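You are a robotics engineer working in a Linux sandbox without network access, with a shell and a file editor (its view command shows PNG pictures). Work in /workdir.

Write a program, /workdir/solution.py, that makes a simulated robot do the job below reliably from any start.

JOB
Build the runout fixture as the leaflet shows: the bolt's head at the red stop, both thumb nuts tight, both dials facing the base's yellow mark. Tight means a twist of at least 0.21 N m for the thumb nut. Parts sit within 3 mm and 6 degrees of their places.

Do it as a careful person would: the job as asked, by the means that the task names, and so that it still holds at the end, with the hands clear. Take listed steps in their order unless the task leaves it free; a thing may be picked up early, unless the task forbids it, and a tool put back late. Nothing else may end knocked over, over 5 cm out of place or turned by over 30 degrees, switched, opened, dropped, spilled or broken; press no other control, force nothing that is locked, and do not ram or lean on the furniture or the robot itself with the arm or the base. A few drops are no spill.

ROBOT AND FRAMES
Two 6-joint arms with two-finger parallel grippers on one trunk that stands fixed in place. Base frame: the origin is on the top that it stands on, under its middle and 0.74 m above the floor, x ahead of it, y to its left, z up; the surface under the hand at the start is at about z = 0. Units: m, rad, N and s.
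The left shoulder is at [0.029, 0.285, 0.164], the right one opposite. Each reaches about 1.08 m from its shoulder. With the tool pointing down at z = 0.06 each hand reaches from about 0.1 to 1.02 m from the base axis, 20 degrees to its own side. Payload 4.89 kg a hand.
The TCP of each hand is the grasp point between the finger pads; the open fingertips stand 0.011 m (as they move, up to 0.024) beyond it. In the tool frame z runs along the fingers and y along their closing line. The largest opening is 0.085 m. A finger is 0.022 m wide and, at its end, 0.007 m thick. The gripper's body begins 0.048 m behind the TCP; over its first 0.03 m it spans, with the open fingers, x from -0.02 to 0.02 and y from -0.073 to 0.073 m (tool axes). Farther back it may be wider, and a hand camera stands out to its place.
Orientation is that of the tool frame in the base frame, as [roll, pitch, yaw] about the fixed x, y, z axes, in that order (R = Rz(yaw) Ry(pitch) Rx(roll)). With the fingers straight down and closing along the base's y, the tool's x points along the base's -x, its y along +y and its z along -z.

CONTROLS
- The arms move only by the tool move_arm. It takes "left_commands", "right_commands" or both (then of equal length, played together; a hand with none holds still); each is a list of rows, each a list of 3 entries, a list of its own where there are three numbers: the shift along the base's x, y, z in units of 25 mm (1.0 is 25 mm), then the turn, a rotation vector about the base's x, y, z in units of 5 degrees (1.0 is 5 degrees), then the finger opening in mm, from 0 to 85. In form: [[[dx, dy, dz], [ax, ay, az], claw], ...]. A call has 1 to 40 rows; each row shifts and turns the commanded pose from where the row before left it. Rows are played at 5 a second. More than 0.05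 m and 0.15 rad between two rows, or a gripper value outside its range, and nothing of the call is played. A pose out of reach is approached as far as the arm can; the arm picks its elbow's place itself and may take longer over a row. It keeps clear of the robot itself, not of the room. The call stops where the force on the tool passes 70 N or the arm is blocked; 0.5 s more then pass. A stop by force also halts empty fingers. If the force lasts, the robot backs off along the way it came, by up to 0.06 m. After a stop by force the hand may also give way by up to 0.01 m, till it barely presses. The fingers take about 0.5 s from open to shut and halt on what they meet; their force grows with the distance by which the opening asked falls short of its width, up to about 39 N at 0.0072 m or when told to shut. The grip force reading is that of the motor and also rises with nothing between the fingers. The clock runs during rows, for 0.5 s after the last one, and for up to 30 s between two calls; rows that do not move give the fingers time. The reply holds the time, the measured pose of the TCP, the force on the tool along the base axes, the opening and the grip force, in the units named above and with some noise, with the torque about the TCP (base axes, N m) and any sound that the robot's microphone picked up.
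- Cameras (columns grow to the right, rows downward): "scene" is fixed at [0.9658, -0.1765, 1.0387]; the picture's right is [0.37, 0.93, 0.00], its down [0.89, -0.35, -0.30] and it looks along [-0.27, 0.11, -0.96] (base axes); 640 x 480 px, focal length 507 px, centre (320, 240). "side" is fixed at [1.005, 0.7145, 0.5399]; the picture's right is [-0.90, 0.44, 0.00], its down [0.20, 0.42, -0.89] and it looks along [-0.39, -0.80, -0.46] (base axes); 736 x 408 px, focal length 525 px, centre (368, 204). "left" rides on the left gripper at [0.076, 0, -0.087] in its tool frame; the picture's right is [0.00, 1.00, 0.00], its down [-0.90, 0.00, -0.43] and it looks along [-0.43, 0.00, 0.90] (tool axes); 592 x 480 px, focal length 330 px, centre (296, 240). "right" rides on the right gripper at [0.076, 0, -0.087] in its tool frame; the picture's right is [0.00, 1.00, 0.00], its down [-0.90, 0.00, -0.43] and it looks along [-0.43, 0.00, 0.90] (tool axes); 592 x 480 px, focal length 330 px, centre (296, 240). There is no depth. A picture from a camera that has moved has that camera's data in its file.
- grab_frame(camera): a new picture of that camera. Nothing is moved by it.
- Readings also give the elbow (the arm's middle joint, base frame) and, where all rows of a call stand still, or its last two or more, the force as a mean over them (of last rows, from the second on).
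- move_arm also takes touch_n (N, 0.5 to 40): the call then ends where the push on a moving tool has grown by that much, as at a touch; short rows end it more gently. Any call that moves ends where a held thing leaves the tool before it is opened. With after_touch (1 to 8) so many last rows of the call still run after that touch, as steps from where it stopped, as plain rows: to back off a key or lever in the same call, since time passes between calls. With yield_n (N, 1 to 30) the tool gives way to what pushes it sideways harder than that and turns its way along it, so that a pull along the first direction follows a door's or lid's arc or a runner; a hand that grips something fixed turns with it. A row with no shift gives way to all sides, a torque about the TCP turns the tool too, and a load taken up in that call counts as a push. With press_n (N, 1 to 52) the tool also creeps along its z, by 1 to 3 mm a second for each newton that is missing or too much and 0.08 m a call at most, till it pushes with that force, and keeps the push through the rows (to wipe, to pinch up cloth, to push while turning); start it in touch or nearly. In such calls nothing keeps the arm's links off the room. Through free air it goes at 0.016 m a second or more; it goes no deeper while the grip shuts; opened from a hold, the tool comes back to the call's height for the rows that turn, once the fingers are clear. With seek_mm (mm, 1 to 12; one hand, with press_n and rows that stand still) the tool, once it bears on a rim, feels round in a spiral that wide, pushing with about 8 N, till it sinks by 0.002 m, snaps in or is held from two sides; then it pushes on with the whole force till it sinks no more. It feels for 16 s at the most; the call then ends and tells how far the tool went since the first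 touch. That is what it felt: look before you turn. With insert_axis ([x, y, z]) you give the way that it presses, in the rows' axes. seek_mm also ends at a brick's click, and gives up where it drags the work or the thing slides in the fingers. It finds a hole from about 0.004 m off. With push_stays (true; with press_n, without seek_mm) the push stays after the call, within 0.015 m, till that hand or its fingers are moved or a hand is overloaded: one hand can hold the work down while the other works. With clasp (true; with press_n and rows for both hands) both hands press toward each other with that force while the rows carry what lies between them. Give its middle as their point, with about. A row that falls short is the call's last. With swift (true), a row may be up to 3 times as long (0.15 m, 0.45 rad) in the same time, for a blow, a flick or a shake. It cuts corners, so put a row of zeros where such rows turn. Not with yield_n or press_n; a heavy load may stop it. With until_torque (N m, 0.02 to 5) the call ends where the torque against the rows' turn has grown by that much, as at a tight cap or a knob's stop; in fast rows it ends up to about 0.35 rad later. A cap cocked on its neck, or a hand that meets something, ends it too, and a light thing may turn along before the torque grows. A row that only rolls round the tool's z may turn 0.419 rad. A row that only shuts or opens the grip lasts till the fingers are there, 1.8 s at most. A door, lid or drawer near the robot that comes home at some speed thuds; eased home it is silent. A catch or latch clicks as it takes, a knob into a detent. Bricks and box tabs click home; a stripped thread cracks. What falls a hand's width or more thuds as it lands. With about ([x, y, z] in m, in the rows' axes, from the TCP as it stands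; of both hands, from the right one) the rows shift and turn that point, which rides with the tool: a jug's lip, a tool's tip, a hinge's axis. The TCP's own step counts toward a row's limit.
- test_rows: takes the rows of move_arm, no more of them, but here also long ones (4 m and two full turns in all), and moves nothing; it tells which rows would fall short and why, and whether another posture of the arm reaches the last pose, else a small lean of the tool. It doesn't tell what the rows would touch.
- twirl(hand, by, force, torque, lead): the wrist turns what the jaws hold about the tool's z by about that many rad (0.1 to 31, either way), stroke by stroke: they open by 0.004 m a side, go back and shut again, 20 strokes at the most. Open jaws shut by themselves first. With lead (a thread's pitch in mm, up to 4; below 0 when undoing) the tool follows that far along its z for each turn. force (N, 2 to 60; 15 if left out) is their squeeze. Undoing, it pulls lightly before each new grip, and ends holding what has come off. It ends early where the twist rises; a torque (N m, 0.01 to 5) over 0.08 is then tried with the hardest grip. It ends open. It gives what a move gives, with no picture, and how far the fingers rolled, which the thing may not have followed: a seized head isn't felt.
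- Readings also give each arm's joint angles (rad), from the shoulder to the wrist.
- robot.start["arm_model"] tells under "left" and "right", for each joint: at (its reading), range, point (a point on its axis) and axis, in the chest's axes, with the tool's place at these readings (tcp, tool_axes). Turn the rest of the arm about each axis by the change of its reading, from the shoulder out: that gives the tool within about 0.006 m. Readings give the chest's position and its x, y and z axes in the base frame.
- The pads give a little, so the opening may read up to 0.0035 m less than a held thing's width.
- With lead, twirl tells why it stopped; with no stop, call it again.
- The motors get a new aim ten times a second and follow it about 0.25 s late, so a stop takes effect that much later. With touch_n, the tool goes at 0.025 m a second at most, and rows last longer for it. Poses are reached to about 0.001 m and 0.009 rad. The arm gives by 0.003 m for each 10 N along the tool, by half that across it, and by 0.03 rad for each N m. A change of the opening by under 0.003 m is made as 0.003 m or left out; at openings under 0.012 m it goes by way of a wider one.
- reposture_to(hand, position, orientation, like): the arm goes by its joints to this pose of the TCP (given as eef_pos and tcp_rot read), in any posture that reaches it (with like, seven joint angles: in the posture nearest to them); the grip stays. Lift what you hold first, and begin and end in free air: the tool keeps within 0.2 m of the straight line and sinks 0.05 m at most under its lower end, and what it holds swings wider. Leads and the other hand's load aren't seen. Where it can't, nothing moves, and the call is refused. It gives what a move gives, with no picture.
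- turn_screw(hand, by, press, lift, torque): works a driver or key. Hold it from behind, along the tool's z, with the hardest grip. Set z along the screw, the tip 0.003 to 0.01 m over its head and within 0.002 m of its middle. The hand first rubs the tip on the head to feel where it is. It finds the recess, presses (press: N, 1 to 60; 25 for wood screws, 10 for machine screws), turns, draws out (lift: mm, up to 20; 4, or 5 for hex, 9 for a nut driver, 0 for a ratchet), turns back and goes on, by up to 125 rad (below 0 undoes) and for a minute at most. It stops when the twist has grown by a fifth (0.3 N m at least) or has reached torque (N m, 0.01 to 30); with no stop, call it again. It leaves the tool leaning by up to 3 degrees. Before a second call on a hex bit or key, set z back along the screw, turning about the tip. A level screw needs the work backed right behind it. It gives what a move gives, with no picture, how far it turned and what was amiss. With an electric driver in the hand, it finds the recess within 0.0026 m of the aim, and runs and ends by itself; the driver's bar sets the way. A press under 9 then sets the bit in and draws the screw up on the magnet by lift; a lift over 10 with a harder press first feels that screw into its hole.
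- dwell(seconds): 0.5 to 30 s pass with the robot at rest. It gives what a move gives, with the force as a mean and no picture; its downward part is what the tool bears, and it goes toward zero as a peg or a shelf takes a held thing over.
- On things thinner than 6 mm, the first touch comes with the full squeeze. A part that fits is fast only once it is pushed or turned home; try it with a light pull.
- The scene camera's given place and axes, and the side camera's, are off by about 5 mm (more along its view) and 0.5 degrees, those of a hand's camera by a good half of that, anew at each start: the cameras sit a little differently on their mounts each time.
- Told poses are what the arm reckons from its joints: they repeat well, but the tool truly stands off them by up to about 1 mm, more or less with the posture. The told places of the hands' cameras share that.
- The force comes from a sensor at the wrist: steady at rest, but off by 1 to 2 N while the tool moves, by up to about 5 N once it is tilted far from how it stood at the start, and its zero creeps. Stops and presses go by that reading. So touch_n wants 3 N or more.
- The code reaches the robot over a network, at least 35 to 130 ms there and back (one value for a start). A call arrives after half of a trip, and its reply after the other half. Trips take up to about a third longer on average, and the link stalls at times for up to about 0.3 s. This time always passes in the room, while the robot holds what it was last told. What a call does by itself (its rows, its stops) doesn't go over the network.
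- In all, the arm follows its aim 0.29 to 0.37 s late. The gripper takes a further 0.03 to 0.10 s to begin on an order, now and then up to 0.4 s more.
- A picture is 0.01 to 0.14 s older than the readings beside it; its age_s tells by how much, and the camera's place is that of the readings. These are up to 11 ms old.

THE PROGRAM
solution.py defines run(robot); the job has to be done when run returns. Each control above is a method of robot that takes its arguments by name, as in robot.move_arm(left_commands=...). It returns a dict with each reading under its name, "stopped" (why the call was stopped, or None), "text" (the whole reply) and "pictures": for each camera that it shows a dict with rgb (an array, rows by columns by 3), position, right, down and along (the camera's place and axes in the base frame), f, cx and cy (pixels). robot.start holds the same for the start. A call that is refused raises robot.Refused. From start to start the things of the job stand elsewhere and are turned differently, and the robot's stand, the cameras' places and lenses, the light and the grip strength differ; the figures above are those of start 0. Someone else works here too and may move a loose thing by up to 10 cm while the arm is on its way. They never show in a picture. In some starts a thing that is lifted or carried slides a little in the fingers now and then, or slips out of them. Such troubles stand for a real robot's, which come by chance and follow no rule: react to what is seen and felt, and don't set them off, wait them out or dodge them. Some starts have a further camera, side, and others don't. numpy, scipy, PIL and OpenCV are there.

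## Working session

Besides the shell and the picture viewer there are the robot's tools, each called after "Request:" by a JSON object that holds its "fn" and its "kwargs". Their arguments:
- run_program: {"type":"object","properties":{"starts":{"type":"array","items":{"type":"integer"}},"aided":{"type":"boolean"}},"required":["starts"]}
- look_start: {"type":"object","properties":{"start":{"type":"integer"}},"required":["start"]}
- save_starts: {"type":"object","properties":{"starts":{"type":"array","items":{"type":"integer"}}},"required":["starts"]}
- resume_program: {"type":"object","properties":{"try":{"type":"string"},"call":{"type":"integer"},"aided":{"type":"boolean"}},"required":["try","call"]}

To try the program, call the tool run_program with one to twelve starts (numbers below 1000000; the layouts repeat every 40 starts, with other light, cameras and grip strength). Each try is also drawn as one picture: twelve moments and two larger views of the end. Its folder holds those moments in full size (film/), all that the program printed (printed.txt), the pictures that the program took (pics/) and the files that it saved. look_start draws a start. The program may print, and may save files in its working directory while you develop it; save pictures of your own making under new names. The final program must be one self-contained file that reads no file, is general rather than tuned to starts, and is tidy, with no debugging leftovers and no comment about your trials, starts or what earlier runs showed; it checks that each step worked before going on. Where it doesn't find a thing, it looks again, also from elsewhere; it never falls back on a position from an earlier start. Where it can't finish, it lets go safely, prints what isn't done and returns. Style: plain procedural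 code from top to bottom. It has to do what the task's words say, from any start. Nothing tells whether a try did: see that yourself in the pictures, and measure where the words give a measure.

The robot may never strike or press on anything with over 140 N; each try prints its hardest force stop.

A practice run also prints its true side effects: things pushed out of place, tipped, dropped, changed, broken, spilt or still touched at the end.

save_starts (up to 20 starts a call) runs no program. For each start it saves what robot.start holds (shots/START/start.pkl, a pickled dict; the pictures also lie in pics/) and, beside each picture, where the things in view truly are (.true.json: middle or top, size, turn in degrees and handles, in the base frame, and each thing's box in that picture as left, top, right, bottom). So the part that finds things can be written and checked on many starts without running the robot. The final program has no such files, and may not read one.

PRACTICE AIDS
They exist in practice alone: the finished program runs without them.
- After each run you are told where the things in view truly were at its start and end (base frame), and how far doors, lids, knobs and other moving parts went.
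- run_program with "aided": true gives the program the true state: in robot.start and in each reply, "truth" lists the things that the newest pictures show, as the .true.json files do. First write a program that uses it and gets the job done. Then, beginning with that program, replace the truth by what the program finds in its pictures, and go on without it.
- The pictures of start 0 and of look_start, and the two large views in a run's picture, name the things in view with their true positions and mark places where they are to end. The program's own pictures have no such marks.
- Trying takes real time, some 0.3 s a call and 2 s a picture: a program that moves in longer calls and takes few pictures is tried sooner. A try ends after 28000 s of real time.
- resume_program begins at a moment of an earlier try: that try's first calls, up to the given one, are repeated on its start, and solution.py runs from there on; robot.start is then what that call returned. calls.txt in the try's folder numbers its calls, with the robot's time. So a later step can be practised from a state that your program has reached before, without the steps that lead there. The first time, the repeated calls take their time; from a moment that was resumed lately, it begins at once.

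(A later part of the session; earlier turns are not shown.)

```bash
cd /workdir; cat src/f_room.py src/g_move.py
```

```text
# ---------------------------------------------------------------- room for the hand and the arm

MAP_LOW, MAP_SIZE = np.array([-0.5, -0.85]), (950, 1700)
MARGINS = (12, 6, 3, 1)


def map_cells(points):
    index = np.clip(np.rint((points[:, :2] - MAP_LOW) / MM).astype(int), 0, np.array(MAP_SIZE) - 1)
    return index[:, 0], index[:, 1]


def room_map(job, *without):
    """The height of the bench at each millimetre, with the things on it widened by each of the margins,
    and points on all that stands high enough to meet an arm. A part that is being looked for counts where it last was."""
    heights, tall = np.zeros(MAP_SIZE, np.float32), [job.clutter, -Z]
    np.maximum.at(heights, map_cells(job.clutter), job.clutter[:, 2])
    heights = cv2.dilate(heights, np.ones((11, 11), np.uint8))
    standing = [t for t in job.things if t.state != "held" and not any(t is other for other in without)]
    for other in standing + job.doubted[-1:] * bool(job.searches):
        points = apply(other.pose, other.model.skin)
        np.maximum.at(heights, map_cells(points), points[:, 2].astype(np.float32))
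        tall.append(points[points[:, 2] > 0.03][::11])
    wide = {m: cv2.dilate(heights, cv2.getStructuringElement(cv2.MORPH_ELLIPSE if m > 1 else cv2.MORPH_RECT, (2 * m + 1,) * 2))
            for m in MARGINS}
    return Record(heights=wide, tall=cKDTree(np.vstack(tall)), shunned=job.shunned, known={})


def headroom(room, points, margin):
    """How far the points could sink before one of them touches."""
    return (points[:, 2] - room.heights[margin][map_cells(points)]).min()


def failures(room, arm, pose):
    """How often something has gone wrong with this hand at, above or below about this pose."""
    gaps = [gap(pose, other) for name, other in room.shunned if name == arm.name]
    return sum(norm(by[:2]) < 0.02 and norm(turn) < 0.35 for by, turn in gaps)


def fingertip(width):
    """How far the fingertips stand beyond the TCP at this opening, in millimetres."""
    return np.sqrt(57.5 ** 2 - (width / 2 - 5.5) ** 2) - 33


@lru_cache(None)
def fingers(opening, shut):
    """The solids that the fingers sweep between two openings (mm), in the tool frame."""
    inner, outer, tip, root = shut / 2, opening / 2, fingertip(shut), fingertip(opening)
    link = [(inner + 1, tip - 38), (7, -85), (70, -92), (max(68, outer + 32), -62), (outer + 32, tip - 45), (outer + 14, tip - 38)]
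    return [solid for side in (EYE, spin(Z, 180)) for solid in (
        block((-11, 11), (inner, outer + 7), (root - 37.5, tip), place=side, skin=2.5, pitch=99),
        block((-9, 9), (inner, outer + 14), (root - 42, tip - 6), place=side, skin=3.5, pitch=99),
        prism(cv2.convexHull(np.float32(link))[:, 0], -19, 19, side @ ALONG_X, skin=5, pitch=99))]


PALM = np.vstack([solid.skin for solid in (
    prism([(22, -48), (-22, -48), (-42, -82), (42, -82)], -20, 20, ALONG_X, skin=5), rod(78, -190, -85, skin=8),
    block((-53, -30), (-14, 14), (-122, -80), skin=5), block((35, 100), (-17, 17), (-120, -78), skin=5))])
HAND_CORNERS = np.vstack([lattice([-20, 20], [-75, 75], [-90, -50]), lattice([-11, 11], [-50, 50], [11]),
                          lattice([-53, 100], [-17, 17], [-120, -78]), lattice([-35, 35], [-35, 35], [-190])]) * MM


@lru_cache(None)
def hand_points(opening, shut):
    return np.vstack([PALM] + [solid.skin for solid in fingers(opening, shut)])


def joint_frames(arm, angles):
    """How each joint has moved the rest of the arm, in the bench frame."""
    frames = [inverse(arm.bench) @ arm.chest]
    for point, axis, turn in zip(arm.points, arm.axes, angles - arm.zero):
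        step = frame(turn=axis * turn)
        step[:3, 3] = point - step[:3, :3] @ point
        frames.append(frames[-1] @ step)
    return np.array(frames[1:])


def joint_lines(arm, frames):
    return (np.einsum("nij,nj->ni", frames[:, :3, :3], arm.points) + frames[:, :3, 3],
            np.einsum("nij,nj->ni", frames[:, :3, :3], arm.axes))


def solve(arm, pose):
    """The joint angles for a tool pose in the arm's usual posture, or None."""
    angles = arm.zero.copy()
    for _ in range(30):
        frames = joint_frames(arm, angles)
        tool = frames[-1] @ arm.tool
        error = np.concatenate(gap(tool, pose))
        points, axes = joint_lines(arm, frames)
        if norm(error) < 2e-3:
            angles[-1] = (angles[-1] + np.pi) % (2 * np.pi) - np.pi
            inside = (angles > arm.ranges[:, 0] + 0.1) & (angles < arm.ranges[:, 1] - 0.1)
            return angles if (inside | (norm(axes) == 0)).all() else None
        if abs(error[3:] @ axes[-1]) > 0.5:
            angles[-1] += error[3:] @ axes[-1]
            continue
        slopes = np.c_[np.cross(axes, tool[:3, 3] - points), axes]
        step = slopes @ np.linalg.solve(slopes.T @ slopes + 1e-4 * np.eye(6), error)
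        angles[:-1] = np.clip(angles + step / max(1, abs(step).max() / 0.4), *arm.ranges.T)[:-1]
        angles[-1] += step[-1] / max(1, abs(step).max() / 0.4)
    return None


def arm_clearance(arm, room, angles):
    """The least distance from the arm's links to the table and the things on it, or from the hand to its own shoulder."""
    frames = joint_frames(arm, angles)
    points, axes = joint_lines(arm, frames)
    elbow = points[3] + (points[1] - points[3]) @ axes[1] * axes[1]
    wrist = points[6] + (points[5] - points[6]) @ axes[6] * axes[6]
    shoulder = points[1] + 0.03 * unit(points[1] - points[0])
    links = [(shoulder, shoulder, 0.065), (points[1], elbow, 0.05), (elbow, points[3], 0.06), (points[3], points[4], 0.045),
             (points[4], points[5], 0.048), (points[5], wrist, 0.048)]
    centres = np.vstack([np.linspace(a, b, 20) for a, b, _ in links])
    outer = np.minimum(room.tall.query(centres)[0], centres[:, 2] - 0.03) - np.repeat([link[2] for link in links], 20)
    inner = norm(apply(frames[-1] @ arm.tool, HAND_CORNERS)[:, None, :2] - np.linspace(points[0], points[1], 6)[:, :2]) - 0.086
    return min(outer.min(), inner.min())


# ---------------------------------------------------------------- moving and looking

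DOWN = spin(Y, 180)
GIVE = 0.42 * MM  # how far a pressing hand stays behind its commanded pose, for each newton


def read(arm, reply):
    arm.told = frame(reply[arm.name + "_eef_pos"], Rotation.from_euler("xyz", reply[arm.name + "_tcp_rot"]).as_rotvec())
    arm.pose = inverse(arm.bench) @ arm.told
    arm.angles = np.array(reply[arm.name + "_joint angles"])
    arm.width = reply[arm.name + "_gripper_width"] / MM
    arm.force = np.array(reply[arm.name + "_wrist_force"])
    arm.torque, arm.squeeze = np.array(reply[arm.name + "_ft_torque"]), reply[arm.name + "_grasp_force"]  # dev


def camera_pose(picture):
    return frame(picture["position"], Rotation.from_matrix(np.c_[picture["right"], picture["down"], picture["along"]]).as_rotvec())


def make_arm(start, name, side):
    """bench: the bench frame as this arm reckons it. aim: its commanded pose. mount: its camera in the tool frame."""
    model = start["arm_model"][name]
    chest = frame(start["chest position"], Rotation.from_matrix(np.transpose(start["chest axes"])).as_rotvec())
    arm = Record(name=name, side=side, bench=EYE, chest=chest, opening=85, load=None, grip=None, parked=False,
                 zero=np.array(model["at"]), ranges=np.array(model["range"]),
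                 points=np.array(model["point"]), axes=np.array(model["axis"]),
                 tool=frame(model["tcp"], Rotation.from_matrix(np.transpose(model["tool_axes"])).as_rotvec()))
    read(arm, start)
    arm.aim = arm.told
    arm.mount = arm.told_mount = inverse(arm.told) @ camera_pose(start["pictures"][name])
    return arm


def move(job, arm, poses, opening=None, stride=40, rest=0, **options):
    """Leads the tool through the poses in rows of at most `stride` mm. Returns why it stopped early, or None."""
    arm.opening = arm.opening if opening is None else opening
    arm.parked = False
    rows = []
    for pose in poses:
        by, turn = gap(arm.aim, arm.bench @ pose)
        count = int(max(norm(by) / (stride * MM), norm(turn) / 0.14)) + 1
        rows += [[(by / count / 0.025).tolist(), (np.degrees(turn) / count / 5).tolist(), float(arm.opening)]] * count
        arm.aim = arm.bench @ pose
    rows += [[[0, 0, 0], [0, 0, 0], float(arm.opening)]] * rest
    for first in range(0, len(rows), 40):
        reply = job.robot.move_arm(**{arm.name + "_commands": rows[first:first + 40]}, **options)
        read(arm, reply)
        if reply["stopped"]:
            break
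    trace(job, arm, reply, rows, options)  # dev
    by, turn = gap(arm.aim, arm.told)
    adrift = reply["stopped"] or "press_n" in options or norm(by) > 4 * MM or norm(turn) > 0.03
    arm.aim = arm.told if adrift else moved(arm.aim, 0.2 * by, 0.2 * turn)
    if "press_n" in options and not reply["stopped"]:
        arm.aim = moved(arm.aim, -GIVE * max(0, arm.force[2]) * Z)
    if arm.load and arm.width < 3:
        part, arm.load = arm.load, None
        part.pose = arm.pose @ inverse(arm.grip)
        raise forget(job, part, "slipped out of the fingers")
    if arm.load and abs(arm.width - arm.grip_width) > 4:
        arm.grip_width = arm.width
        raise Trouble(f"the {arm.load.name} has turned in the fingers")
    return reply["stopped"]


def aimed(arm):
    return inverse(arm.bench) @ arm.aim


def carried_points(arm):
    """The hand's outline, with what it holds, in the tool frame."""
    if arm.load is None:
        return hand_points(round(arm.opening), round(arm.opening))
    return np.vstack([hand_points(round(arm.width), round(arm.width)), apply(inverse(arm.grip), arm.load.model.skin[::3])])


def route(arm, room, target, points):
    """Poses that lead up, across and down to the target, just high enough for the hand and the arm to clear
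    everything, and if need be in a bow round the shoulder; none if there is no such way."""
    end, start = solve(arm, target), aimed(arm)
    if end is None:
        return []
    by = target[:3, 3] - start[:3, 3]
    needed = min(0, *(arm_clearance(arm, room, angles) for angles in (arm.angles, end))) - 2 * MM
    for bow in 0, 0.06, 0.14:
        count = int(max((norm(by[:2]) + 2 * bow) / 0.04, abs(end - arm.angles).max() / 0.13)) + 1
        shares = np.arange(count + 1) / count
        path = [joint_frames(arm, arm.angles + share * (end - arm.angles))[-1] @ arm.tool for share in shares[1:-1]]
        path = [moved(pose, start[:3, 3] + share * by + bow * np.sin(np.pi * share) * X - pose[:3, 3])
                for pose, share in zip([start, *path, target], shares)]
        safe = max(pose[2, 3] - headroom(room, apply(pose, points), 12) for pose in path) + (30 if arm.load else 15) * MM
        for height in safe + np.arange(0, 0.3, 0.04):
            heights = np.interp(shares, (0, 1), (max(height, start[2, 3]), max(height, target[2, 3])))
            across = [moved(pose, (z - pose[2, 3]) * Z) for pose, z in zip(path, heights)]
            postures = (solve(arm, pose) for pose in across[1:-1:2])
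            if all(angles is None or arm_clearance(arm, room, angles) > needed for angles in postures):
                return across[:1] * 2 * int(height > start[2, 3]) + across[1:] + [across[-1], target] * int(height > target[2, 3])
    return []


def go(job, arm, target, opening=None, rest=0):
    points = carried_points(arm)
    if opening is not None:
        points = np.vstack([points, hand_points(opening, opening)])
    poses = route(arm, room_map(job), target, points)
    stopped = move(job, arm, poses, opening, stride=45, rest=rest) if poses else "there is no free way"
    if stopped or norm(gap(arm.pose, target)[0]) > 5 * MM:
        job.shunned.append((arm.name, target))
        raise Trouble(f"the {arm.name} arm did not get there ({stopped or 'it fell short'})")


def park(job, arm):
    go(job, arm, inverse(arm.bench) @ frame([0.3, 0.31 * arm.side, 0.62]) @ DOWN)
    arm.parked = True


def park_both(job):
    for arm in sorted(job.arms, key=lambda arm: arm.parked):
        park(job, arm)


def travel(job, arm, target, opening=None, rest=0):
    """Takes the hand to a pose, once the other arm is out of the way."""
    for other in job.arms:
        if other is not arm and not other.parked:
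            park(job, other)
    go(job, arm, target, opening, rest)


def take_view(job, arm):
    picture = job.robot.grab_frame(camera=arm.name)["pictures"][arm.name]
    told = camera_pose(picture) @ inverse(arm.told_mount)
    told[:3, 3] = arm.told[:3, 3]
    corners = [apply(inverse(arm.mount), solid.corners) for solid in fingers(round(arm.width) + 2, round(arm.width))]
    view = make_view(picture, inverse(arm.bench) @ told @ arm.mount, [c[:, :2] / np.maximum(c[:, 2:], 0.01) for c in corners])
    view.open[-50:] = 0
    view.told = told
    keep_view(job, arm, view)  # dev
    return view


def heading(pose):
    """The tool's turn about the vertical in degrees; at zero the hand camera is on the robot's side of it."""
    return np.degrees(np.arctan2(-pose[0, 1], pose[1, 1]))


def look_from(job, arm, eye, yaw, pitch=0):
    """A view with the camera at that place, or as near to it as the hand and the arm find room; None if they don't."""
    room, points = room_map(job), hand_points(85, 0)
    pose = spin(Z, yaw) @ spin(Y, pitch) @ DOWN
    pose[:3, 3] = eye - pose[:3, :3] @ arm.mount[:3, 3]
    for _ in range(8):
        pose = moved(pose, max(0, 15 * MM - headroom(room, apply(pose, points), 12)) * Z)
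        angles = solve(arm, pose)
        if angles is not None and arm_clearance(arm, room, angles) > 3 * MM and not failures(room, arm, pose):
            travel(job, arm, pose, 85, rest=1)
            return take_view(job, arm)
        pose = moved(pose, 0.025 * unit(np.array([0, 0.1 * arm.side, pose[2, 3]]) - pose[:3, 3]))
    return None


def look_at_base(job, arm, looks):
    views = []
    for yaw, pitch, distance in looks:
        ray = (spin(Z, yaw * arm.side) @ spin(Y, pitch - 15))[:3, 2]
        views.append(look_from(job, arm, BASE_TOP * MM * Z + distance * ray, yaw * arm.side, pitch))
    return [view for view in views if view]


def calibrate_arm(arm, base_views, other_views=()):
    arm.mount, arm.bench, score = calibrate(base_views, [view.told for view in base_views], arm.mount, arm.bench)
    print("calibrated", arm.name, arm.bench[:3, 3], np.concatenate(gap(arm.told_mount, arm.mount)) * 1000, score)  # dev
    arm.pose = inverse(arm.bench) @ arm.told
    for view in [*base_views, *other_views]:
        view.pose = inverse(arm.bench) @ view.told @ arm.mount
    if score < 0.45:
        raise Trouble("the base is not seen clearly")


def sweep(job, arm, aside=0):
    """Views of this arm's half of the table: outward along the back, then inward along the front."""
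    looks = ([(-0.02, y, -90) for y in steps(0.13, 0.49, 0.1)] + [(-0.08, 0.42, -30), (0.08, 0.38, 30)]
             + [(0.16, y, 90) for y in steps(0.01, 0.37, 0.1)[::-1]])
    views = [look_from(job, arm, np.array([x + aside, (y + aside) * arm.side, 0.3]), yaw * arm.side) for x, y, yaw in looks]
    return [view for view in views if view]


def locate_base(job, arm):
    """Finds the base, which fixes the bench frame and the places of the holders."""
    for x, y in (0.45, 0), (0.42, -0.1), (0.42, 0.1), (0.52, 0):
        view = look_from(job, arm, np.array([x, y, 0.47]), 0, 10)
        base, score = find_base(view) if view else (None, 0)
        if score > 0.4:
            job.things = [thing("holder", model, pose, "fixed") for model, pose in HOLDERS]
            for each in job.arms:
                each.bench, each.pose = base, inverse(base) @ each.told
            return
    raise Stuck("the base was not found")


def locate_leaflet(job, arm):
    """Finds the leaflet's stand, and notes where it stood when it was first seen."""
    for x, y, pitch in (0.09, 0, 55), (0.15, 0.08, 55), (0.04, 0.04, 50):
        view = look_from(job, arm, np.array([x, y * arm.side, 0.48]), 0, pitch)
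        pose, score = find_leaflet(view) if view else (None, 0)
        if view: note("located", "leaflet", pose, job.leaflet.pose if job.leaflet else EYE, score)  # dev
        if score > 0.25:
            if job.leaflet is None:
                job.leaflet, job.leaflet_home = thing("leaflet", LEAFLET, pose, "fixed"), pose
                job.things.append(job.leaflet)
            job.leaflet.pose = pose
            return
    raise Trouble("the leaflet is not seen")


def survey(job):
    """Finds the base and the leaflet, calibrates both hand cameras on the base, and finds everything else."""
    if not job.things:
        locate_base(job, job.arms[0])
    views = [take_view(job, job.arms[0])]
    locate_leaflet(job, job.arms[0])
    for arm in job.arms:
        base_views = look_at_base(job, arm, [(0, 0, 0.2), (0, 28, 0.22), (-60, 10, 0.21), (-100, -20, 0.24)])
        own = sweep(job, arm)
        base_views += look_at_base(job, arm, [(100, -20, 0.24), (60, 10, 0.21)])
        calibrate_arm(arm, base_views, own + (views if arm is job.arms[0] else []))
        views += base_views + own
    job.clutter = find_clutter(views)
    identify(job, views)
    job.surveyed = True
```

```bash
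cd /workdir; cat src/h_plan.py src/i_carry.py
```

```text
# ---------------------------------------------------------------- choosing grips

EASY = 3


@lru_cache(None)
def grips(name):
    """The ways to grip a part: for each turn of the tool in the part's frame, the tool's places, the firmest first."""
    sort, ways = KINDS[name], []
    offsets = lattice([0] if name == "nut" else np.arange(-12, 13, 3), [0], np.r_[-2:6, 6:20:2]) * MM
    for held in sort.holds:
        middle = held.patch.mean(0)
        for lean, flip in lattice(np.arange(0, 360, 7.5), [0, 180] if len(sort.turns) == 1 else [0]):
            turn = moved(held.place, -held.place[:3, 3]) @ spin(Y, lean) @ DOWN @ spin(Z, flip)
            local = ((held.patch - middle) @ turn[:3, :3])[None] - offsets[:, None]
            covered, after_sliding = (((abs(local[..., 0]) < 11.1 * MM) & (local[..., 2] < end * MM)).mean(1) for end in (0.1, -6.9))
            costs = held.cost + 2.5 * (1 - covered) + 0.8 * (1 - after_sliding) + 15 * abs(offsets[:, 0]) + 15 * offsets[:, 2]
            origins = middle + (offsets - fingertip(held.width) * MM * Z) @ turn[:3, :3].T
            skin = sort.model.skin[::5] @ turn[:3, :3]
            behind = skin[abs(skin[:, 0] - middle @ turn[:3, 0]) < 35 * MM, 2].min() - origins @ turn[:3, 2]
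            places = [(costs[i], moved(turn, origins[i])) for i in np.argsort(costs) if covered[i] > 0.4 and behind[i] > -45 * MM]
            skin = apply(inverse(places[0][1]), sort.model.skin[::5]) if places else None
            if places and all(depth_in(solid, skin).max() < MM for solid in fingers(held.width + 16, held.width)):
                ways.append(Record(turn=turn, width=held.width, places=places, origins=np.array([p[:3, 3] for _, p in places])))
    return ways


def tilt(pose):
    return np.degrees(np.arccos(np.clip(-pose[..., 2, 2], -1, 1)))


def way_out(pose):
    """The direction nearest to straight up in which open fingers slide off what they held."""
    return unit(Z - pose[2, 1] * pose[:3, 1])


def maybe_free(room, pose, way):
    """A rough test of all the places of one way to grip a part at this pose: where might the hand have room?"""
    key = pose.round(4).tobytes(), id(way)
    if key not in room.known:
        points = hand_points(min(85, way.width + 6), way.width)[::13] @ (pose @ way.turn)[:3, :3].T
        cloud = (apply(pose, way.origins)[:, None] + points).reshape(-1, 3)
        room.known[key] = (cloud[:, 2] > room.heights[1][map_cells(cloud)] + MM).reshape(len(way.origins), -1).all(1)
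    return room.known[key]


def hand_ease(room, pose, width):
    """What it costs to have the hand at this pose (more where it is tight), and how far it may open there."""
    key = pose.round(4).tobytes(), width
    if key not in room.known:
        room.known[key] = np.inf, 0
        for cost, margin, spare in (1.6, 1, 6), (0.8, 3, 8), (0.3, 3, 14), (0, 6, 16):
            points = apply(pose, hand_points(min(85, width + spare), width))
            if headroom(room, points, margin) < 1.4 * MM or headroom(room, points + 20 * MM * way_out(pose), margin) < 0:
                break
            room.known[key] = cost, min(85, width + spare)
    return room.known[key]


def arm_ease(room, pose, arm):
    """What it costs to have the arm at this pose, and its joint angles there."""
    key = pose.round(4).tobytes(), arm.name
    if key not in room.known:
        angles = solve(arm, pose)
        clearance = -1 if angles is None else arm_clearance(arm, room, angles)
        room.known[key] = (np.inf, arm.zero) if clearance < 0 else (
            60 * max(0, 20 * MM - clearance) + max(0, abs(angles[-1]) - 2.6)
            + 20 * max(0, -arm.side * (arm.bench @ pose)[1, 3] - 0.22) + 2 * failures(room, arm, pose), angles)
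    return room.known[key]


def reaches(arm, pose):
    return all(solve(arm, moved(pose, height * Z)) is not None for height in (0, 0.08))


def plan_carry(room, arms, name, pose, goals, extras, most_tilt, limit=np.inf):
    """The easiest way to take a part from a pose to one of the goals, each with its extra cost; None if there is none."""
    starts, goals, options = pose @ np.array(KINDS[name].alike), np.array(goals), []
    for way in grips(name):
        taking, leaving = starts @ way.turn, goals @ way.turn
        ending = np.where(tilt(leaving) < most_tilt + 1, (tilt(leaving) / 50) ** 2 + extras, np.inf)
        for k in np.flatnonzero(tilt(taking) < 65) if ending.min() < np.inf else ():
            turning = np.arccos(np.clip((leaving[:, :3, :3] * taking[k, :3, :3]).sum((1, 2)) / 2 - 0.5, -1, 1))
            for arm in arms:
                least = ((tilt(taking[k]) / 50) ** 2 + 2 * max(0, -arm.side * pose[1, 3])
                         + 0.12 * norm(gap(arm.pose, taking[k])[1]) + ending + 0.12 * turning)
                options.append((least.min() + way.places[0][0], least, way, starts[k], arm))
    best = None
    for lowest, least, way, start, arm in sorted(options, key=lambda option: option[0]):
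        for k in np.flatnonzero(maybe_free(room, start, way)) if lowest < limit else ():
            firmness, grip = way.places[k]
            reach, angles = arm_ease(room, start @ way.places[0][1], arm)
            spent = firmness + reach + 0.12 * max(0, abs(angles - arm.angles).max() - np.pi)
            for end in np.argsort(least):
                if least[end] + spent >= limit:
                    break
                if maybe_free(room, goals[end], way)[k]:
                    there, final = arm_ease(room, goals[end] @ way.places[0][1], arm)
                    cost = least[end] + spent + there + 0.3 * max(0, abs(final - angles).max() - np.pi)
                    tight, opening = hand_ease(room, start @ grip, way.width) if cost < limit else (np.inf, 0)
                    cramped, release = hand_ease(room, goals[end] @ grip, way.width) if cost + tight < limit else (np.inf, 0)
                    if cost + tight + cramped < limit and reaches(arm, start @ grip) and reaches(arm, goals[end] @ grip):
                        best = Record(cost=cost + tight + cramped, arm=arm, start=start, grip=grip, width=way.width,
                                      opening=opening, release=release, goal=goals[end], choice=end)
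                        limit = best.cost - 0.03
    return best


def free_spots(room, part):
    """A few points on the mat with much room about them."""
    space = cv2.distanceTransform(np.uint8(room.heights[3] < (MAT_TOP + 1) * MM), cv2.DIST_L2, 5)
    spots = lattice(*(steps(low + 40, high - 40, 10) for low, high in MAT), [MAT_TOP]) * MM
    worth = np.minimum(space[map_cells(spots)], 70) - 60 * norm(spots - part.pose[:3, 3]) - 30 * abs(spots[:, 1])
    chosen = []
    for spot in spots[np.argsort(-worth)]:
        if len(chosen) < 4 and all(norm(spot - other) > 0.06 for other in chosen + [part.pose[:3, 3]]):
            chosen.append(spot)
    return chosen


def free_places(room, part):
    """Poses for the part at the free spots, in each way that it can lie."""
    sort = KINDS[part.name]
    places = [resting(sort.model, frame(spot) @ spin(Z, yaw) @ frame(turn=turn_between(rest, Z)), MAT_TOP)
              for spot in free_spots(room, part) for rest in sort.rests for yaw in range(0, 360, 30)]
    return [place for place in places if headroom(room, apply(place, sort.model.skin), 6) > -MM]


def plan_step(room, arms, part, goals, most_tilt):
    """The next carry on a part's way to one of the goals: straight there, or to a free place for a new grip.
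    With no goals, the part is only to be taken out of the way."""
    direct = plan_carry(room, arms, part.name, part.pose, goals, 0, most_tilt) if len(goals) else None
    places = [] if direct and direct.cost < EASY + 1 + tilt(direct.goal @ direct.grip) / 30 else free_places(room, part)
    later = np.array([EASY + 5 * (1 - place[2, 2]) * (part.name != "dial") for place in places])
    settled = (later > EASY + 1) | (len(goals) == 0)
    for count in range(25 if places else 0):
        aside = plan_carry(room, arms, part.name, part.pose, places, later + 20 * (count == 24) * ~settled, 60,
                           direct.cost if direct else np.inf)
        if aside is None:
            break
        if settled[aside.choice]:
            aside.final = False
            return aside
        onward = plan_carry(room, arms, part.name, aside.goal, goals, 0, most_tilt)
        later[aside.choice] += max(0, (onward.cost if onward else 12) - 1 - most_tilt / 40)
        settled[aside.choice] = True
    if direct:
        direct.final = True
    return direct


# ---------------------------------------------------------------- carrying one part

SINK = [0, 0, -1]
NUT_TORQUE = 0.3
PUSHED = ("dowel", "stop", "column")
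WASHER_DROP = 6
SLIDING = np.eye(6)[[0, 2, 4]]


def close_views(job, arm, point, yaw, height=175):
    """Near views of a point, from both sides and from behind."""
    eyes = apply(frame(point) @ spin(Z, yaw), np.array([(-0.18, -0.37, 1), (-0.18, 0.37, 1), (-0.6, 0, 0.95)]) * height * MM)
    if norm(eyes[1] - arm.pose[:3, 3]) < norm(eyes[0] - arm.pose[:3, 3]):
        eyes = eyes[[1, 0, 2]]
    return [view for view in (look_from(job, arm, eye, yaw) for eye in eyes) if view]


def locate(job, arm, part, yaw):
    """Corrects the poses of a part and of its loose neighbours from near by."""
    views = close_views(job, arm, part.pose[:3, 3], yaw, np.clip(3.4 * part.model.radius / MM, 175, 230) if part.name != "dial" else 175)
    for other in sorted(near(job.things, part.pose[:3, 3], 0.05), key=lambda t: t is part):
        if other is part or other.state == "loose" and len(views_of(views, other.pose[:3, 3])) == 3:
            pose, score = fit_part(other.name, other.pose, views, others_than(job, other), thorough=other is part)
            note("located", other.name, pose, other.pose, score)  # dev
            if score > KINDS[other.name].sure:
                other.pose = pose
            elif other is part:
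                raise forget(job, part, "is not where it was")


def across_ray(view, pose, by):
    return norm(np.cross(by, unit(pose[:3, 3] - view.pose[:3, 3])))


def still_there(job, arm, part):
    """Whether one picture from where the hand is shows the part at its pose."""
    view = take_view(job, arm)
    pose, score = fit(part.model, part.pose, [view], near(others_than(job, part), part.pose[:3, 3], 0.05), (3, 2, 1.5, 1), FLAT)
    note("glance", part.name, pose, part.pose, score)  # dev
    return score > KINDS[part.name].sure - 0.05 and across_ray(view, pose, gap(pose, part.pose)[0]) < 2.2 * MM


def clear_above(room, pose, points, way):
    """The pose drawn back along the way till the points are well above everything."""
    while headroom(room, apply(pose, points), 3) < 8 * MM:
        pose = moved(pose, 2 * MM * way)
    return pose


def height_over(arm, pose):
    return arm.pose[2, 3] - pose[2, 3]


def take(job, part, plan):
    """Grips a part and notes how it looks between the fingers."""
    arm, grasp = plan.arm, plan.start @ plan.grip
    hover = clear_above(room_map(job), grasp, hand_points(plan.opening, 0), way_out(grasp))
    travel(job, arm, hover, plan.opening, rest=1)
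    if not still_there(job, arm, part):
        raise forget(job, part, "has been moved")
    if part.name == "washer":
        move(job, arm, [moved(grasp, -4 * MM * Z)], stride=3, touch_n=4)
    else:
        move(job, arm, [grasp], stride=5, touch_n=6)
    if height_over(arm, grasp) > 2.5 * MM:
        job.shunned.append((arm.name, grasp))
        raise forget(job, part, "could not be reached: the fingers met something")
    move(job, arm, [], 0, rest=2)
    if abs(arm.width - plan.width) > 3.5:
        width = arm.width
        job.shunned.append((arm.name, grasp))
        move(job, arm, [], plan.opening, rest=1)
        raise forget(job, part, f"was missed: the fingers shut to {width:.0f} mm")
    arm.load, arm.grip_width, part.state = part, arm.width, "held"
    arm.grip = plan.grip @ frame(apply(inverse(grasp), arm.pose[:3, 3]) * [1, 0, 1])
    view = take_view(job, arm)
    arm.snapshot = snapshot(view, part.model, view.pose @ inverse(arm.grip @ arm.mount), near(job.things, part.pose[:3, 3], 0.03))


def slid_poses(held, asides, turns):
    return [moved(shift(x, 0, z) @ held, turn=np.radians(turn) * Y) for x, z, turn in lattice(asides, (0, 4, 8), turns)]


def part_in_hand(view, held, look, edge_on):
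    """Where a part is in the tool frame, judging by its look when it was gripped, and how well that fits.
    Of a dial seen edge on only the edges across it count, and it is taken to slide along the fingers alone."""
    asides, freedom = ((0,), SLIDING[1:]) if edge_on else ((0, -4, 4), SLIDING)
    if edge_on:
        look = Record(edges=look.edges[abs(look.edges[:, 3]) > 0.3], solids=[], radius=look.radius)
    best, score = held, fit(look, held, [view], (), (1,), freedom)[1]
    for turns, ways, surer in ((0,), freedom[:-1], 0.06), ((-16, -8, 0, 8, 16), freedom, 0.1):
        pose, rival = best_fit(look, slid_poses(held, asides, turns), [view], freedom=ways)
        if rival > score + surer:
            best, score = pose, rival
    return best, score


def dial_in_hand(view, held):
    """The same for a dial held by its rim, which can also roll between the pads: only its stem and its cap show that."""
    pose, _ = best_fit(DIAL, slid_poses(held, (0, -4, 4), (0, -10, 10)), [view], freedom=SLIDING)
    rolling = np.r_[0, 0, 0, pose[:3, 0]][None]
    rolls = [(*fit(STEM, pose @ spin(X, roll), [view], (), (1.5, 1), rolling), abs(roll)) for roll in range(-15, 16)]
    rolled, score, _ = max(rolls, key=lambda found: found[1] - 0.004 * found[2])
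    pose, score = fit(DIAL, rolled if score > 0.235 else pose, [view], (), (1.5, 1, 1), np.vstack([SLIDING, rolling]))
    return pose if norm(apply(pose, DIAL.corners) - apply(held, DIAL.corners)).max() > 1.5 * MM else held, score - 0.1


def has_slid(job, arm):
    """Looks at the part between the fingers and corrects the grip if it has slid along the pads or turned on them."""
    view, held, dial = take_view(job, arm), inverse(arm.grip), arm.load.name == "dial"
    view.pose = arm.mount
    pose, score = dial_in_hand(view, held) if dial and abs(held[1, 0]) < 0.5 else part_in_hand(view, held, arm.snapshot, dial)
    note("slide", arm.load.name, pose, held, score)  # dev
    if score < 0.2:
        raise Trouble(f"the {arm.load.name} lies askew in the fingers")
    arm.grip = inverse(pose)
    return pose is not held


def let_go(job, arm, opening):
    """Opens the fingers and draws them off."""
    part, here = arm.load, arm.pose
    part.pose, part.state, arm.load = here @ inverse(arm.grip), "loose", None
    move(job, arm, [], opening, rest=2)
    move(job, arm, [clear_above(room_map(job), aimed(arm), hand_points(opening, 0), way_out(here))], stride=12, rest=1)


def lower(job, arm, target):
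    """Lowers the held part till it touches."""
    move(job, arm, [moved(target, -3 * MM * Z)], stride=4, touch_n=4)
    note("lowered", arm.load.name, arm.pose, target, 0)  # dev


def tap_in(job, arm, target, depth):
    """Where a dial's plunger has met the rim of its hole, taps round about till it sinks in. Tells whether it did."""
    for x, y in np.vstack([circle(7, sides=6), circle(14, sides=10)]):
        if height_over(arm, target) < depth - 6 * MM:
            return True
        spot = shift(x, y, 0) @ target
        move(job, arm, [moved(arm.pose, 5 * MM * Z), moved(spot, (height_over(arm, target) + 5 * MM) * Z)], rest=1)
        lower(job, arm, spot)
    return False


def put(job, plan):
    """Lifts the held part, brings it to its goal and lets go once it is felt to be in place."""
    arm, part, room = plan.arm, plan.arm.load, room_map(job)
    depth = -headroom(room, apply(plan.goal, part.model.skin), 1)
    inserted = depth > 4 * MM
    goal = shift(0, 1.8 * (part.name == "bolt" and inserted), 0) @ plan.goal
    move(job, arm, [moved(aimed(arm), 25 * MM * Z)], stride=8)
    for _ in range(5):
        travel(job, arm, moved(clear_above(room, goal @ arm.grip, carried_points(arm), Z), 16 * MM * Z), rest=1)
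        if has_slid(job, arm):
            continue
        if inserted and part.name == "nut" and abs(inverse(arm.grip)[0, 3]) > 2 * MM:
            raise Trouble("the nut is held off its axis")
        target = goal @ arm.grip
        lower(job, arm, target)
        if not inserted or part.name in ("nut", "bolt"):
            break
        if (part.name != "dial" or tap_in(job, arm, target, depth)) and slide_in(job, arm, target, depth):
            break
    else:
        job.shunned.append((arm.name, goal @ arm.grip))
        raise Trouble(f"the {part.name} does not go into its place")
    if inserted and part.name == "nut":
        tighten(job, arm, target)
    if inserted and part.name == "bolt":
        move(job, arm, [moved(plan.goal @ arm.grip, height_over(arm, target) * Z)], rest=1)
    let_go(job, arm, plan.release)
    if inserted and part.name in PUSHED:
        push_home(job, arm, part, plan.goal)


def slide_in(job, arm, target, depth):
    """Presses the held part down, feeling round for the hole where it bears on a rim. Tells whether it went in."""
    mouth, sinking = min(depth - 2.5 * MM, 12 * MM), True
    force = 16 if arm.load.name == "dowel" else 9
    for _ in range(6):
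        before = height_over(arm, target)
        if before < (1.5 * MM if sinking else mouth):
            break
        if sinking:
            move(job, arm, [], rest=8, press_n=force, yield_n=1.5, insert_axis=SINK)
            note("pressed", arm.load.name, arm.pose, target, 0)  # dev
            sinking = before - 4 * MM > height_over(arm, target) > 3 * MM
        else:
            move(job, arm, [], rest=2, press_n=force, seek_mm=5, insert_axis=SINK)
            note("sought", arm.load.name, arm.pose, target, 0)  # dev
            if height_over(arm, target) > before - 4 * MM:
                break
    went_in = height_over(arm, target) < mouth
    move(job, arm, [arm.pose])
    return went_in


def top_press(part, goal, hand):
    """The hand's pose when its shut fingertips rest on the part at its goal."""
    return moved(hand, goal[:3, 3] + (part.model.corners[:, 2].max() + fingertip(0) * MM) * Z - hand[:3, 3])


def push_home(job, arm, part, goal):
    """Presses on the part's top with the shut fingertips till it is at its height."""
    home = top_press(part, goal, aimed(arm))
    move(job, arm, [moved(home, height_over(arm, home) * Z)], 0, rest=1)
    move(job, arm, [home], stride=4, touch_n=4)
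    for force in range(20, 53, 8):
        before = height_over(arm, home)
        move(job, arm, [], rest=7, press_n=force, yield_n=1.5)
        note("pushed", part.name, arm.pose, home, force)  # dev
        if before - 0.3 * MM < height_over(arm, home) < 1.5 * MM:
            break
    part.pose = moved(goal, height_over(arm, home) * Z)
    move(job, arm, [moved(arm.pose, 15 * MM * Z)], 28, stride=12, rest=1)


def twirl(job, arm, by):
    reply = job.robot.twirl(hand=arm.name, by=by, force=15, torque=NUT_TORQUE * (1 if by > 0 else 2), lead=1.5 * np.sign(by))
    read(arm, reply)
    arm.aim = arm.told
    note(f"twirled {reply['fingers rolled']} {reply['stopped']} w{arm.width}", "nut", arm.pose, arm.pose, 0)  # dev
    return reply["stopped"] or ""


def tighten(job, arm, target):
    """Screws the held nut down and notes whether the torque was reached."""
    for _ in range(5):
        stopped = twirl(job, arm, 31)
        if stopped or height_over(arm, target) < -4 * MM:
            break
    arm.load.tight = "torque asked" in stopped


def finish(job, part, plan):
    """Drives home a part that already stands in its place. A nut that went tight too early is first eased back."""
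    arm = plan.arm
    if part.name == "nut":
        take(job, part, plan)
        if part.tight:
            twirl(job, arm, -7)
        tighten(job, arm, plan.goal @ arm.grip)
        let_go(job, arm, plan.release)
    else:
        travel(job, arm, moved(top_press(part, plan.goal, plan.goal @ plan.grip), 25 * MM * Z), 0)
        push_home(job, arm, part, plan.goal)


def is_at(part, goal):
    if KINDS[part.name].round:
        return norm(gap(part.pose, goal)[0]) < 2.6 * MM and abs(part.pose[:3, 2] @ goal[:3, 2]) > np.cos(np.radians(10))
    if part.name == "bolt":
        return norm(gap(part.pose, goal)[0]) < 2.6 * MM and degrees_between(part.pose[:3, 1], goal[:3, 1]) < 5
    misses = [gap(part.pose @ turn, goal) for turn in KINDS[part.name].alike]
    return any(norm(by) < 2.6 * MM and norm(turn) < np.radians(5) for by, turn in misses)


def confirm(job, arm, part, goal):
    """Makes sure by sight where a part lies that has just been let go."""
    if not (is_at(part, goal) and still_there(job, arm, part)):
        locate(job, arm, part, heading(arm.pose))


def carry(job, part, goals, most_tilt=0):
    """Takes a part one step toward one of the goals, or out of the way if there are none. Tells whether it found a way."""
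    drop = shift(0, 0, WASHER_DROP * (part.name == "washer"))
    goals = [drop @ goal for goal in goals]
    plan = plan_step(room_map(job, part), job.arms, part, goals, most_tilt)
    if plan:
        locate(job, plan.arm, part, heading(plan.start @ plan.grip))
        plan = plan_step(room_map(job, part), [plan.arm], part, goals, most_tilt)
    if not plan:
        return False
    print("plan", part.name, plan.arm.name, plan.final, round(plan.cost, 1), tilt(plan.start @ plan.grip).round(), tilt(plan.goal @ plan.grip).round(), plan.width, plan.opening, plan.release, (inverse(plan.grip)[:3, 3] * 1000).round())  # dev
    if plan.final and part.name in (*PUSHED, "nut") and is_started(part.pose, plan.goal):
        finish(job, part, plan)
    else:
        take(job, part, plan)
        put(job, plan)
    if plan.final and part.name == "washer":
        part.pose = plan.goal = inverse(drop) @ plan.goal
    confirm(job, plan.arm, part, plan.goal)
    return True
```

```bash
cd /workdir; cat src/j_job.py src/dev_hooks.py; cat build.py
```

```text
# ---------------------------------------------------------------- the job

MOST_ROUNDS = 100


def loose(job, name=None):
    return [t for t in job.things if name in (None, t.name) and t.state == "loose"]


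def steps_left(job):
    return [(name, goal) for name, goal in STEPS if not any(t.state == "set" and t.pose is goal for t in job.things)]


def tick_off(job):
    """Counts a step as done once its part has been seen in place and, if it is a nut, felt to be tight."""
    for name, goal in steps_left(job):
        for part in [t for t in loose(job, name) if is_at(t, goal) and (t.tight or name != "nut")][:1]:
            part.pose, part.state = goal, "set"
            job.sweeps = 0


def arm_for(job, point):
    return job.arms[int(point[1] > 0)] if abs(point[1]) > 0.1 else min(job.arms, key=lambda arm: arm.parked)


def look_around(job, point, yaw):
    """Looks for the lost parts within a hand's breadth of a point, on the table and on the fixture."""
    arm = arm_for(job, point)
    spot = np.r_[np.clip(point[:2], TABLE_LOW + 0.1, TABLE_HIGH - 0.1), 0]
    views = close_views(job, arm, spot, yaw * arm.side, 270) + close_views(job, arm, spot, (yaw - 90) * arm.side, 270)
    identify(job, views, spot[:2] - 0.16, spot[:2] + 0.16, (0, MAT_TOP, BASE_TOP))
    identify(job, views, np.array([-0.06, -0.17]), np.array([0.06, 0.17]), (42, 56, 70, 112))
    identify_perched(job, views)


def look_everywhere(job, aside):
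    views = [view for arm in job.arms for view in sweep(job, arm, aside)]
    identify(job, views, floors=(0, MAT_TOP, BASE_TOP))
    identify_perched(job, views)


def look_for_lost(job):
    """Makes the next search for a lost part: about the point where it was, or all over the table."""
    point, variation = job.searches[0]
    try:
        if point is None:
            look_everywhere(job, variation)
        else:
            look_around(job, point, variation)
    finally:
        job.searches = job.searches[1:] if missing(job, job.doubted[-1].name) else []


def inspect(job):
    """Looks again at the fitted parts that no later one covers; one that is out of place counts as loose again."""
    fitted = [t for _, goal in STEPS for t in job.things if t.pose is goal]
    for number, part in enumerate(fitted):
        goal = part.pose
        if all(norm(apply(t.pose, t.model.skin)[:, :2] - goal[:2, 3]).min() > 2 * MM for t in fitted[number + 1:]):
            arm = arm_for(job, goal[:3, 3])
            locate(job, arm, part, 45 * arm.side)
            if is_at(part, goal):
                part.pose = goal
            else:
                part.state = "loose"


def burden(job, part):
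    """A loose part that lies over this one, or None."""
    own = apply(part.pose, part.model.skin[::3])
    below = cKDTree(own[:, :2])
    for other in near(loose(job), part.pose[:3, 3], part.model.radius, part):
        points = apply(other.pose, other.model.skin[::3])
        over = below.query(points[:, :2])[0] < 1.5 * MM
        under = cKDTree(points[:, :2]).query(own[:, :2])[0] < 1.5 * MM
        if over.sum() > 5 and points[over, 2].mean() > own[under, 2].mean() + 2 * MM:
            return other
    return None


def on_base(part):
    return (abs(apply(part.pose, part.model.skin)[:, :2]) < np.array([40, 150]) * MM).all(1).any()


def next_part(job, name, goal):
    """The part to move next and its goals. Dials are stood on their posts first, where they can be gripped from above;
    what lies on the base or on a wanted part is taken out of the way."""
    lying = [dial for dial in loose(job, "dial") if dial.pose[2, 2] < 0.9 and name in ("dowel", "dial")]
    strays = [t for t in loose(job) if t.name != name and on_base(t)]
    part = min(lying or strays or loose(job, name),
               key=lambda t: norm(gap(t.pose, goal)[0]) - t.pose[2, 2] ** 2 + 5 * bool(burden(job, t)) - 2 * on_base(t))
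    if burden(job, part):
        return burden(job, part), [], 0
    if lying:
        posts = [home for home in KINDS["dial"].homes if not overlaps("dial", home, others_than(job, part))]
        return part, [post @ turn for post in posts for turn in (EYE, spin(Z, 180))], 60
    return part, [] if strays else [goal @ turn for turn in KINDS[name].turns], 0


def move_part(job, part, goals, most_tilt):
    """Carries the part or, where the fingers have no room, one of its neighbours."""
    if carry(job, part, goals, most_tilt):
        return
    neighbours = sorted(near(loose(job), part.pose[:3, 3], part.model.radius + 0.05, part),
                        key=lambda t: norm(gap(t.pose, part.pose)[0]) + (t.name == "dial" and t.pose[2, 2] > 0.9))
    for group in [[t] for t in neighbours] + [neighbours]:
        if plan_step(room_map(job, part, *group), job.arms, part, goals, most_tilt) and any(carry(job, t, []) for t in group):
            return
    raise forget(job, part, "leaves no room for the fingers")


def hampered(job, part):
    """Whether the leaflet stands so far to one side that the upper arm might brush it in reaching for the part."""
    arm = job.arms[int((job.arms[0].bench @ job.leaflet.pose)[1, 3] > 0)]
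    angles = solve(arm, moved(DOWN, [*part.pose[:2, 3], 0.06]))
    return (abs((arm.bench @ job.leaflet.pose)[1, 3]) > 0.025 and angles is not None and angles[0] * arm.axes[0, 2] * arm.side > 0
            and arm_clearance(arm, room_map(job, *others_than(job, job.leaflet)), angles) < 25 * MM)


def slide_leaflet(job, by):
    """Pushes the leaflet's stand along the mat's edge with the open fingers, once no part lies in its way."""
    leaflet, way = job.leaflet, np.sign(by)
    for part in loose(job):
        points = apply(inverse(leaflet.pose), apply(part.pose, part.model.skin))
        if ((points[:, 0] < 12 * MM) & (abs(points[:, 1] - by / 2) < 0.26 + abs(by) / 2)).any():
            return move_part(job, part, [], 0)
    arm = job.arms[int(way < 0)]
    beside = leaflet.pose @ LEAN @ shift(-4, -way * 239, 166) @ spin(Y, -90) @ spin(Z, -way * 90)
    before = beside @ shift(0, 0, -60)
    travel(job, arm, before, 85)
    if not move(job, arm, [beside], stride=5, touch_n=6):
        move(job, arm, [moved(beside, (by + way * 15 * MM) * Y)], stride=5, touch_n=12)
        leaflet.pose = moved(leaflet.pose, (arm.pose[1, 3] - beside[1, 3] - way * 15 * MM) * Y)
    move(job, arm, [arm.pose @ shift(15, 0, 0), arm.pose @ shift(15, 0, -60)], stride=10)
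    locate_leaflet(job, arm)


def restore_leaflet(job):
    for _ in range(5):
        away = gap(job.leaflet.pose, job.leaflet_home)[0][1] if job.leaflet else 0
        if abs(away) < 15 * MM:
            return
        slide_leaflet(job, away)
    raise Stuck("the leaflet is not back in its place")


def advance(job, name, goal):
    """Does the next thing that helps this step on."""
    part, goals, most_tilt = next_part(job, name, goal)
    if hampered(job, part):
        slide_leaflet(job, -(job.arms[0].bench @ job.leaflet.pose)[1, 3])
    else:
        move_part(job, part, goals, most_tilt)


def set_down(job, arm):
    """Lays what the hand holds on a free part of the mat, if the grip allows in a way in which it lies still."""
    room, part = room_map(job), arm.load
    part.pose = aimed(arm) @ inverse(arm.grip)
    still = [place @ turn for place in free_places(room, part) for turn in KINDS[part.name].alike]
    as_held = [resting(part.model, moved(part.pose, spot - part.pose[:3, 3]), MAT_TOP) for spot in free_spots(room, part)]
    for places, lift in (still, 0), (as_held, 10):
        poses = [shift(0, 0, lift) @ place @ arm.grip for place in places]
        for pose in sorted((pose for pose in poses if tilt(pose) < 62), key=lambda pose: norm(np.r_[gap(arm.pose, pose)])):
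            ease, opening = hand_ease(room, pose, round(arm.width))
            if ease < 1 and arm_ease(room, pose, arm)[0] < 1.5:
                travel(job, arm, moved(clear_above(room, pose, carried_points(arm), Z), 30 * MM * Z))
                move(job, arm, [moved(pose, -15 * MM * Z)], stride=4, touch_n=4)
                let_go(job, arm, opening)
                return locate(job, arm, part, heading(arm.pose))
    raise Stuck(f"there is no room to lay the {part.name} down")


def recover(job):
    """After a mishap: raises the hand at work and sets down what it holds."""
    for arm in job.arms:
        if not arm.parked and arm.pose[2, 3] < 0.22:
            higher = moved(aimed(arm), min(0.07, 0.22 - arm.pose[2, 3]) * Z)
            move(job, arm, [clear_above(room_map(job), higher, carried_points(arm), Z)], stride=10)
        if arm.load:
            set_down(job, arm)


def work(job):
    """Does one round of work. Tells whether the fixture is finished."""
    tick_off(job)
    left = steps_left(job)
    if len(STEPS) - len(left) >= LAST_STEP: return True  # dev
    if not job.surveyed:
        survey(job)
    elif job.searches:
        lost_at = job.doubted[-1].pose[:3, 3]
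        job.disturbed |= job.doubted[-1].state == "held" and (abs(lost_at[:2]) < (0.12, 0.23)).all()
        look_for_lost(job)
    elif job.disturbed or not left:
        job.disturbed = False
        inspect(job)
        return not steps_left(job)
    elif loose(job, left[0][0]):
        advance(job, *left[0])
    elif job.sweeps < 4:
        job.sweeps += 1
        look_everywhere(job, (0.06, 0.03, -0.03, 0)[job.sweeps - 1])
    else:
        raise Stuck(f"a {left[0][0]} cannot be found")
    checkpoint(job)  # dev
    return False


def build(job):
    """Works through the steps in the leaflet's order, trying again where something goes wrong."""
    shaken = False
    for _ in range(MOST_ROUNDS):
        try:
            if shaken:
                recover(job)
                shaken = False
            if work(job):
                return
        except (Trouble, job.robot.Refused) as trouble:
            print(f"Trying again: {trouble}.")
            setback(job)  # dev
            shaken = True
    raise Stuck("too much went wrong")


def stand_clear(job):
    """Lays down what a hand still holds, puts the leaflet back and draws both arms up."""
    for duty in recover, restore_leaflet, park_both:
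        for attempt in range(3):
            try:
                if attempt:
                    recover(job)
                duty(job)
                break
            except (Trouble, Stuck, job.robot.Refused) as trouble:
                print(f"While clearing up: {trouble}.")


def run(robot):
    job = Record(robot=robot, arms=[make_arm(robot.start, "right", -1), make_arm(robot.start, "left", 1)],
                 things=[], leaflet=None, leaflet_home=None, clutter=np.zeros((0, 3)), surveyed=False,
                 doubted=[], shunned=[], searches=[], sweeps=0, disturbed=False)
    try:
        build(job)
    except Stuck as trouble:
        print(f"Stopped: {trouble}.")
    stand_clear(job)
    finished(job)  # dev
    left = [name for name, _ in steps_left(job)]
    print("Not fitted: " + ", ".join(left) + "." if left else "The fixture is built.")


# ---- development hooks
import pickle as _pickle, base64 as _b64, time as _time, traceback as _tb, builtins as _bi, resource as _res, os as _os
np.set_printoptions(suppress=True, linewidth=220, precision=1)
_S = Record(calls=0, views=[], time=0, truth=None, setbacks=0, log=None, last=None)


def print(*a):
    _S.log = _S.log or open("log.txt", "w")
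    line = " ".join(str(x) for x in a)
    _S.log.write(line + "\n"); _S.log.flush()
    if line.startswith(("Stopped", "Not fitted", "The fix", "END", "Traceback", "While clear")):
        _bi.print(line[-600:])


class _Counted:
    def __init__(self, robot):
        self.robot, self.start, self.Refused = robot, robot.start, robot.Refused

    def __getattr__(self, name):
        def call(**k):
            _S.calls += 1
            r = getattr(self.robot, name)(**k)
            _S.time = r.get("time", _S.time)
            _S.truth = r.get("truth", _S.truth)
            _S.last = r
            return r
        return call


def trace(job, arm, reply, rows, options):
    short = norm(gap(arm.aim, arm.told)[0]) > 4 * MM
    if options or reply["stopped"] or VERBOSE or short:
        extra = reply["text"] if VERBOSE > 1 or "seek_mm" in options or short and not options else ""
        extra = " ".join(l for l in extra.split("\n") if not l.startswith(("left_", "right_", "chest", "time")))
        print(f"  #{_S.calls} t{_S.time:.0f} {arm.name[0]} n{len(rows)} {options} at{arm.pose[:3, 3] * 1000} err{gap(arm.aim, arm.told)[0] * 1000} F{arm.force} T{arm.torque * 100} g{arm.squeeze} w{arm.width:.1f} {reply['stopped'] or ''} {extra}")


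def note(what, name, pose, was, score):
    by, turn = gap(was, pose)
    print(f"  #{_S.calls} t{_S.time:.0f} {what} {name} at{pose[:3, 3] * 1000} d{by * 1000} r{np.degrees(turn)} s{score:.2f}" + (f" up{pose[2, :3]}" if what == "found" else ""))


def _things(job):
    return [(t.name, t.pose, t.state) for t in job.things if t.name != "holder"]


def keep_view(job, arm, view):
    _S.views.append(dict(call=_S.calls, arm=arm.name, told=view.told, f=view.f, centre=view.centre, width=arm.width, grip=arm.grip if arm.load else None,
                         load=arm.load and arm.load.name, bench=arm.bench, mount=arm.mount, things=_things(job), truth=_S.truth))


def checkpoint(job):
    tick_off(job)
    state = dict(calls=_S.calls, things=_things(job), tight=[t.tight for t in job.things if t.name != "holder"], clutter=job.clutter, searches=job.searches,
                 doubted=[(t.name, t.pose, t.state) for t in job.doubted], shunned=job.shunned, home=job.leaflet_home, arms=[{k: v for k, v in vars(a).items() if k != "load"} for a in job.arms])
    _pickle.dump(state, open(f"state{_S.calls}.pkl", "wb"))
    _pickle.dump(_S.views, open("views.pkl", "wb"))
    print(f"CHECKPOINT call {_S.calls} done {len(STEPS) - len(steps_left(job))} t{_S.time:.0f} cpu{_time.process_time():.0f} missing {[n for n in KINDS if missing(job, n)]}")


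def restore(job):
    if not STATE:
        return None
    state = _pickle.loads(_b64.b64decode(STATE))
    _S.calls = state["calls"]
    job.clutter, job.searches, job.shunned = state["clutter"], state.get("searches", []), state.get("shunned", [])
    job.doubted = [thing(n, KINDS[n].model, p, s) for n, p, s in state.get("doubted", [])]
    job.things = [thing("holder", m, p, "fixed") for m, p in HOLDERS] + [thing(n, LEAFLET if n == "leaflet" else KINDS[n].model, p, s) for n, p, s in state["things"]]
    job.arms = [Record(load=None, **a) for a in state["arms"]]
    job.leaflet, job.surveyed = [t for t in job.things if t.name == "leaflet"][0], True
    job.leaflet_home = state.get("home", job.leaflet.pose)
    for t in job.things:
        if t.state == "set":
            t.tight = True
            t.pose = min((g for n, g in STEPS if n == t.name), key=lambda g: norm(gap(g, t.pose)[0]))
    return True


_make_arm, _run, _build, _tighten = make_arm, run, build, tighten


def make_arm(start, name, side):
    return None if STATE else _make_arm(start, name, side)


def build(job):
    if QUICK:
        for name, goal in STEPS:
            if name == "nut":
                goal[2, 3] += 7.5 * MM
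    restore(job)
    _build(job)


def tighten(job, arm, target):
    if not QUICK:
        return _tighten(job, arm, target)
    twirl(job, arm, 5)
    arm.load.tight = True


def setback(job):
    _S.setbacks += 1
    print(f"   (at #{_S.calls} t{_S.time:.0f})")
    if _S.setbacks > MOST_SETBACKS:
        raise Stuck("dev: too many setbacks")


def truths(r, job):
    T = r.get("truth")
    if not T:
        return []
    T = T["things"] if isinstance(T, dict) else T
    back = inverse(job.arms[0].bench)
    yaw = np.degrees(gap(EYE, job.arms[0].bench)[1][2])
    return [(t["name"], apply(back, np.array(t["centre"])) * 1000, t.get("tilt"), round((t.get("yaw") or 0) - yaw)) for t in T if "centre" in t]


def finished(job):
    if "truth" in job.robot.start:
        for t in truths(job.robot.grab_frame(camera="scene"), job):
            print("TRUE", *t)


def run(robot):
    try:
        _run(_Counted(robot))
    except Exception:
        print(_tb.format_exc())
    _pickle.dump(_S.views, open("views.pkl", "wb"))
    print(f"END call {_S.calls} t{_S.time:.0f} cpu{_time.process_time():.0f} setbacks {_S.setbacks} mem {_res.getrusage(0).ru_maxrss // 1000} cores {_os.cpu_count()}")
"""build.py [final] [state=runs/X/stateN.pkl] [last=N] [verbose=N] [extra=file]"""
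import sys,glob,base64,re
a=dict((x.split('=')+[1])[:2] for x in sys.argv[1:])
s=''.join(open(f).read() for f in sorted(glob.glob('/workdir/src/[a-z]_*.py')))
if 'final' in a:
    s=''.join(l for l in s.splitlines(True) if not l.rstrip().endswith('# dev'))
else:
    st=base64.b64encode(open(a['state'],'rb').read()) if 'state' in a else None
    s+=open('/workdir/src/dev_hooks.py').read()+f"\nVERBOSE={a.get('verbose',0)}\nMOST_SETBACKS={a.get('setbacks',4)}\nQUICK={a.get('quick',0)}\nLAST_STEP={a.get('last',99)}\nSTATE={st!r}\n"
    if 'extra' in a: s+=open(a['extra']).read()
compile(s,'solution.py','exec'); open('/workdir/solution.py','w').write(s); print(s.count('\n'),'lines')
```

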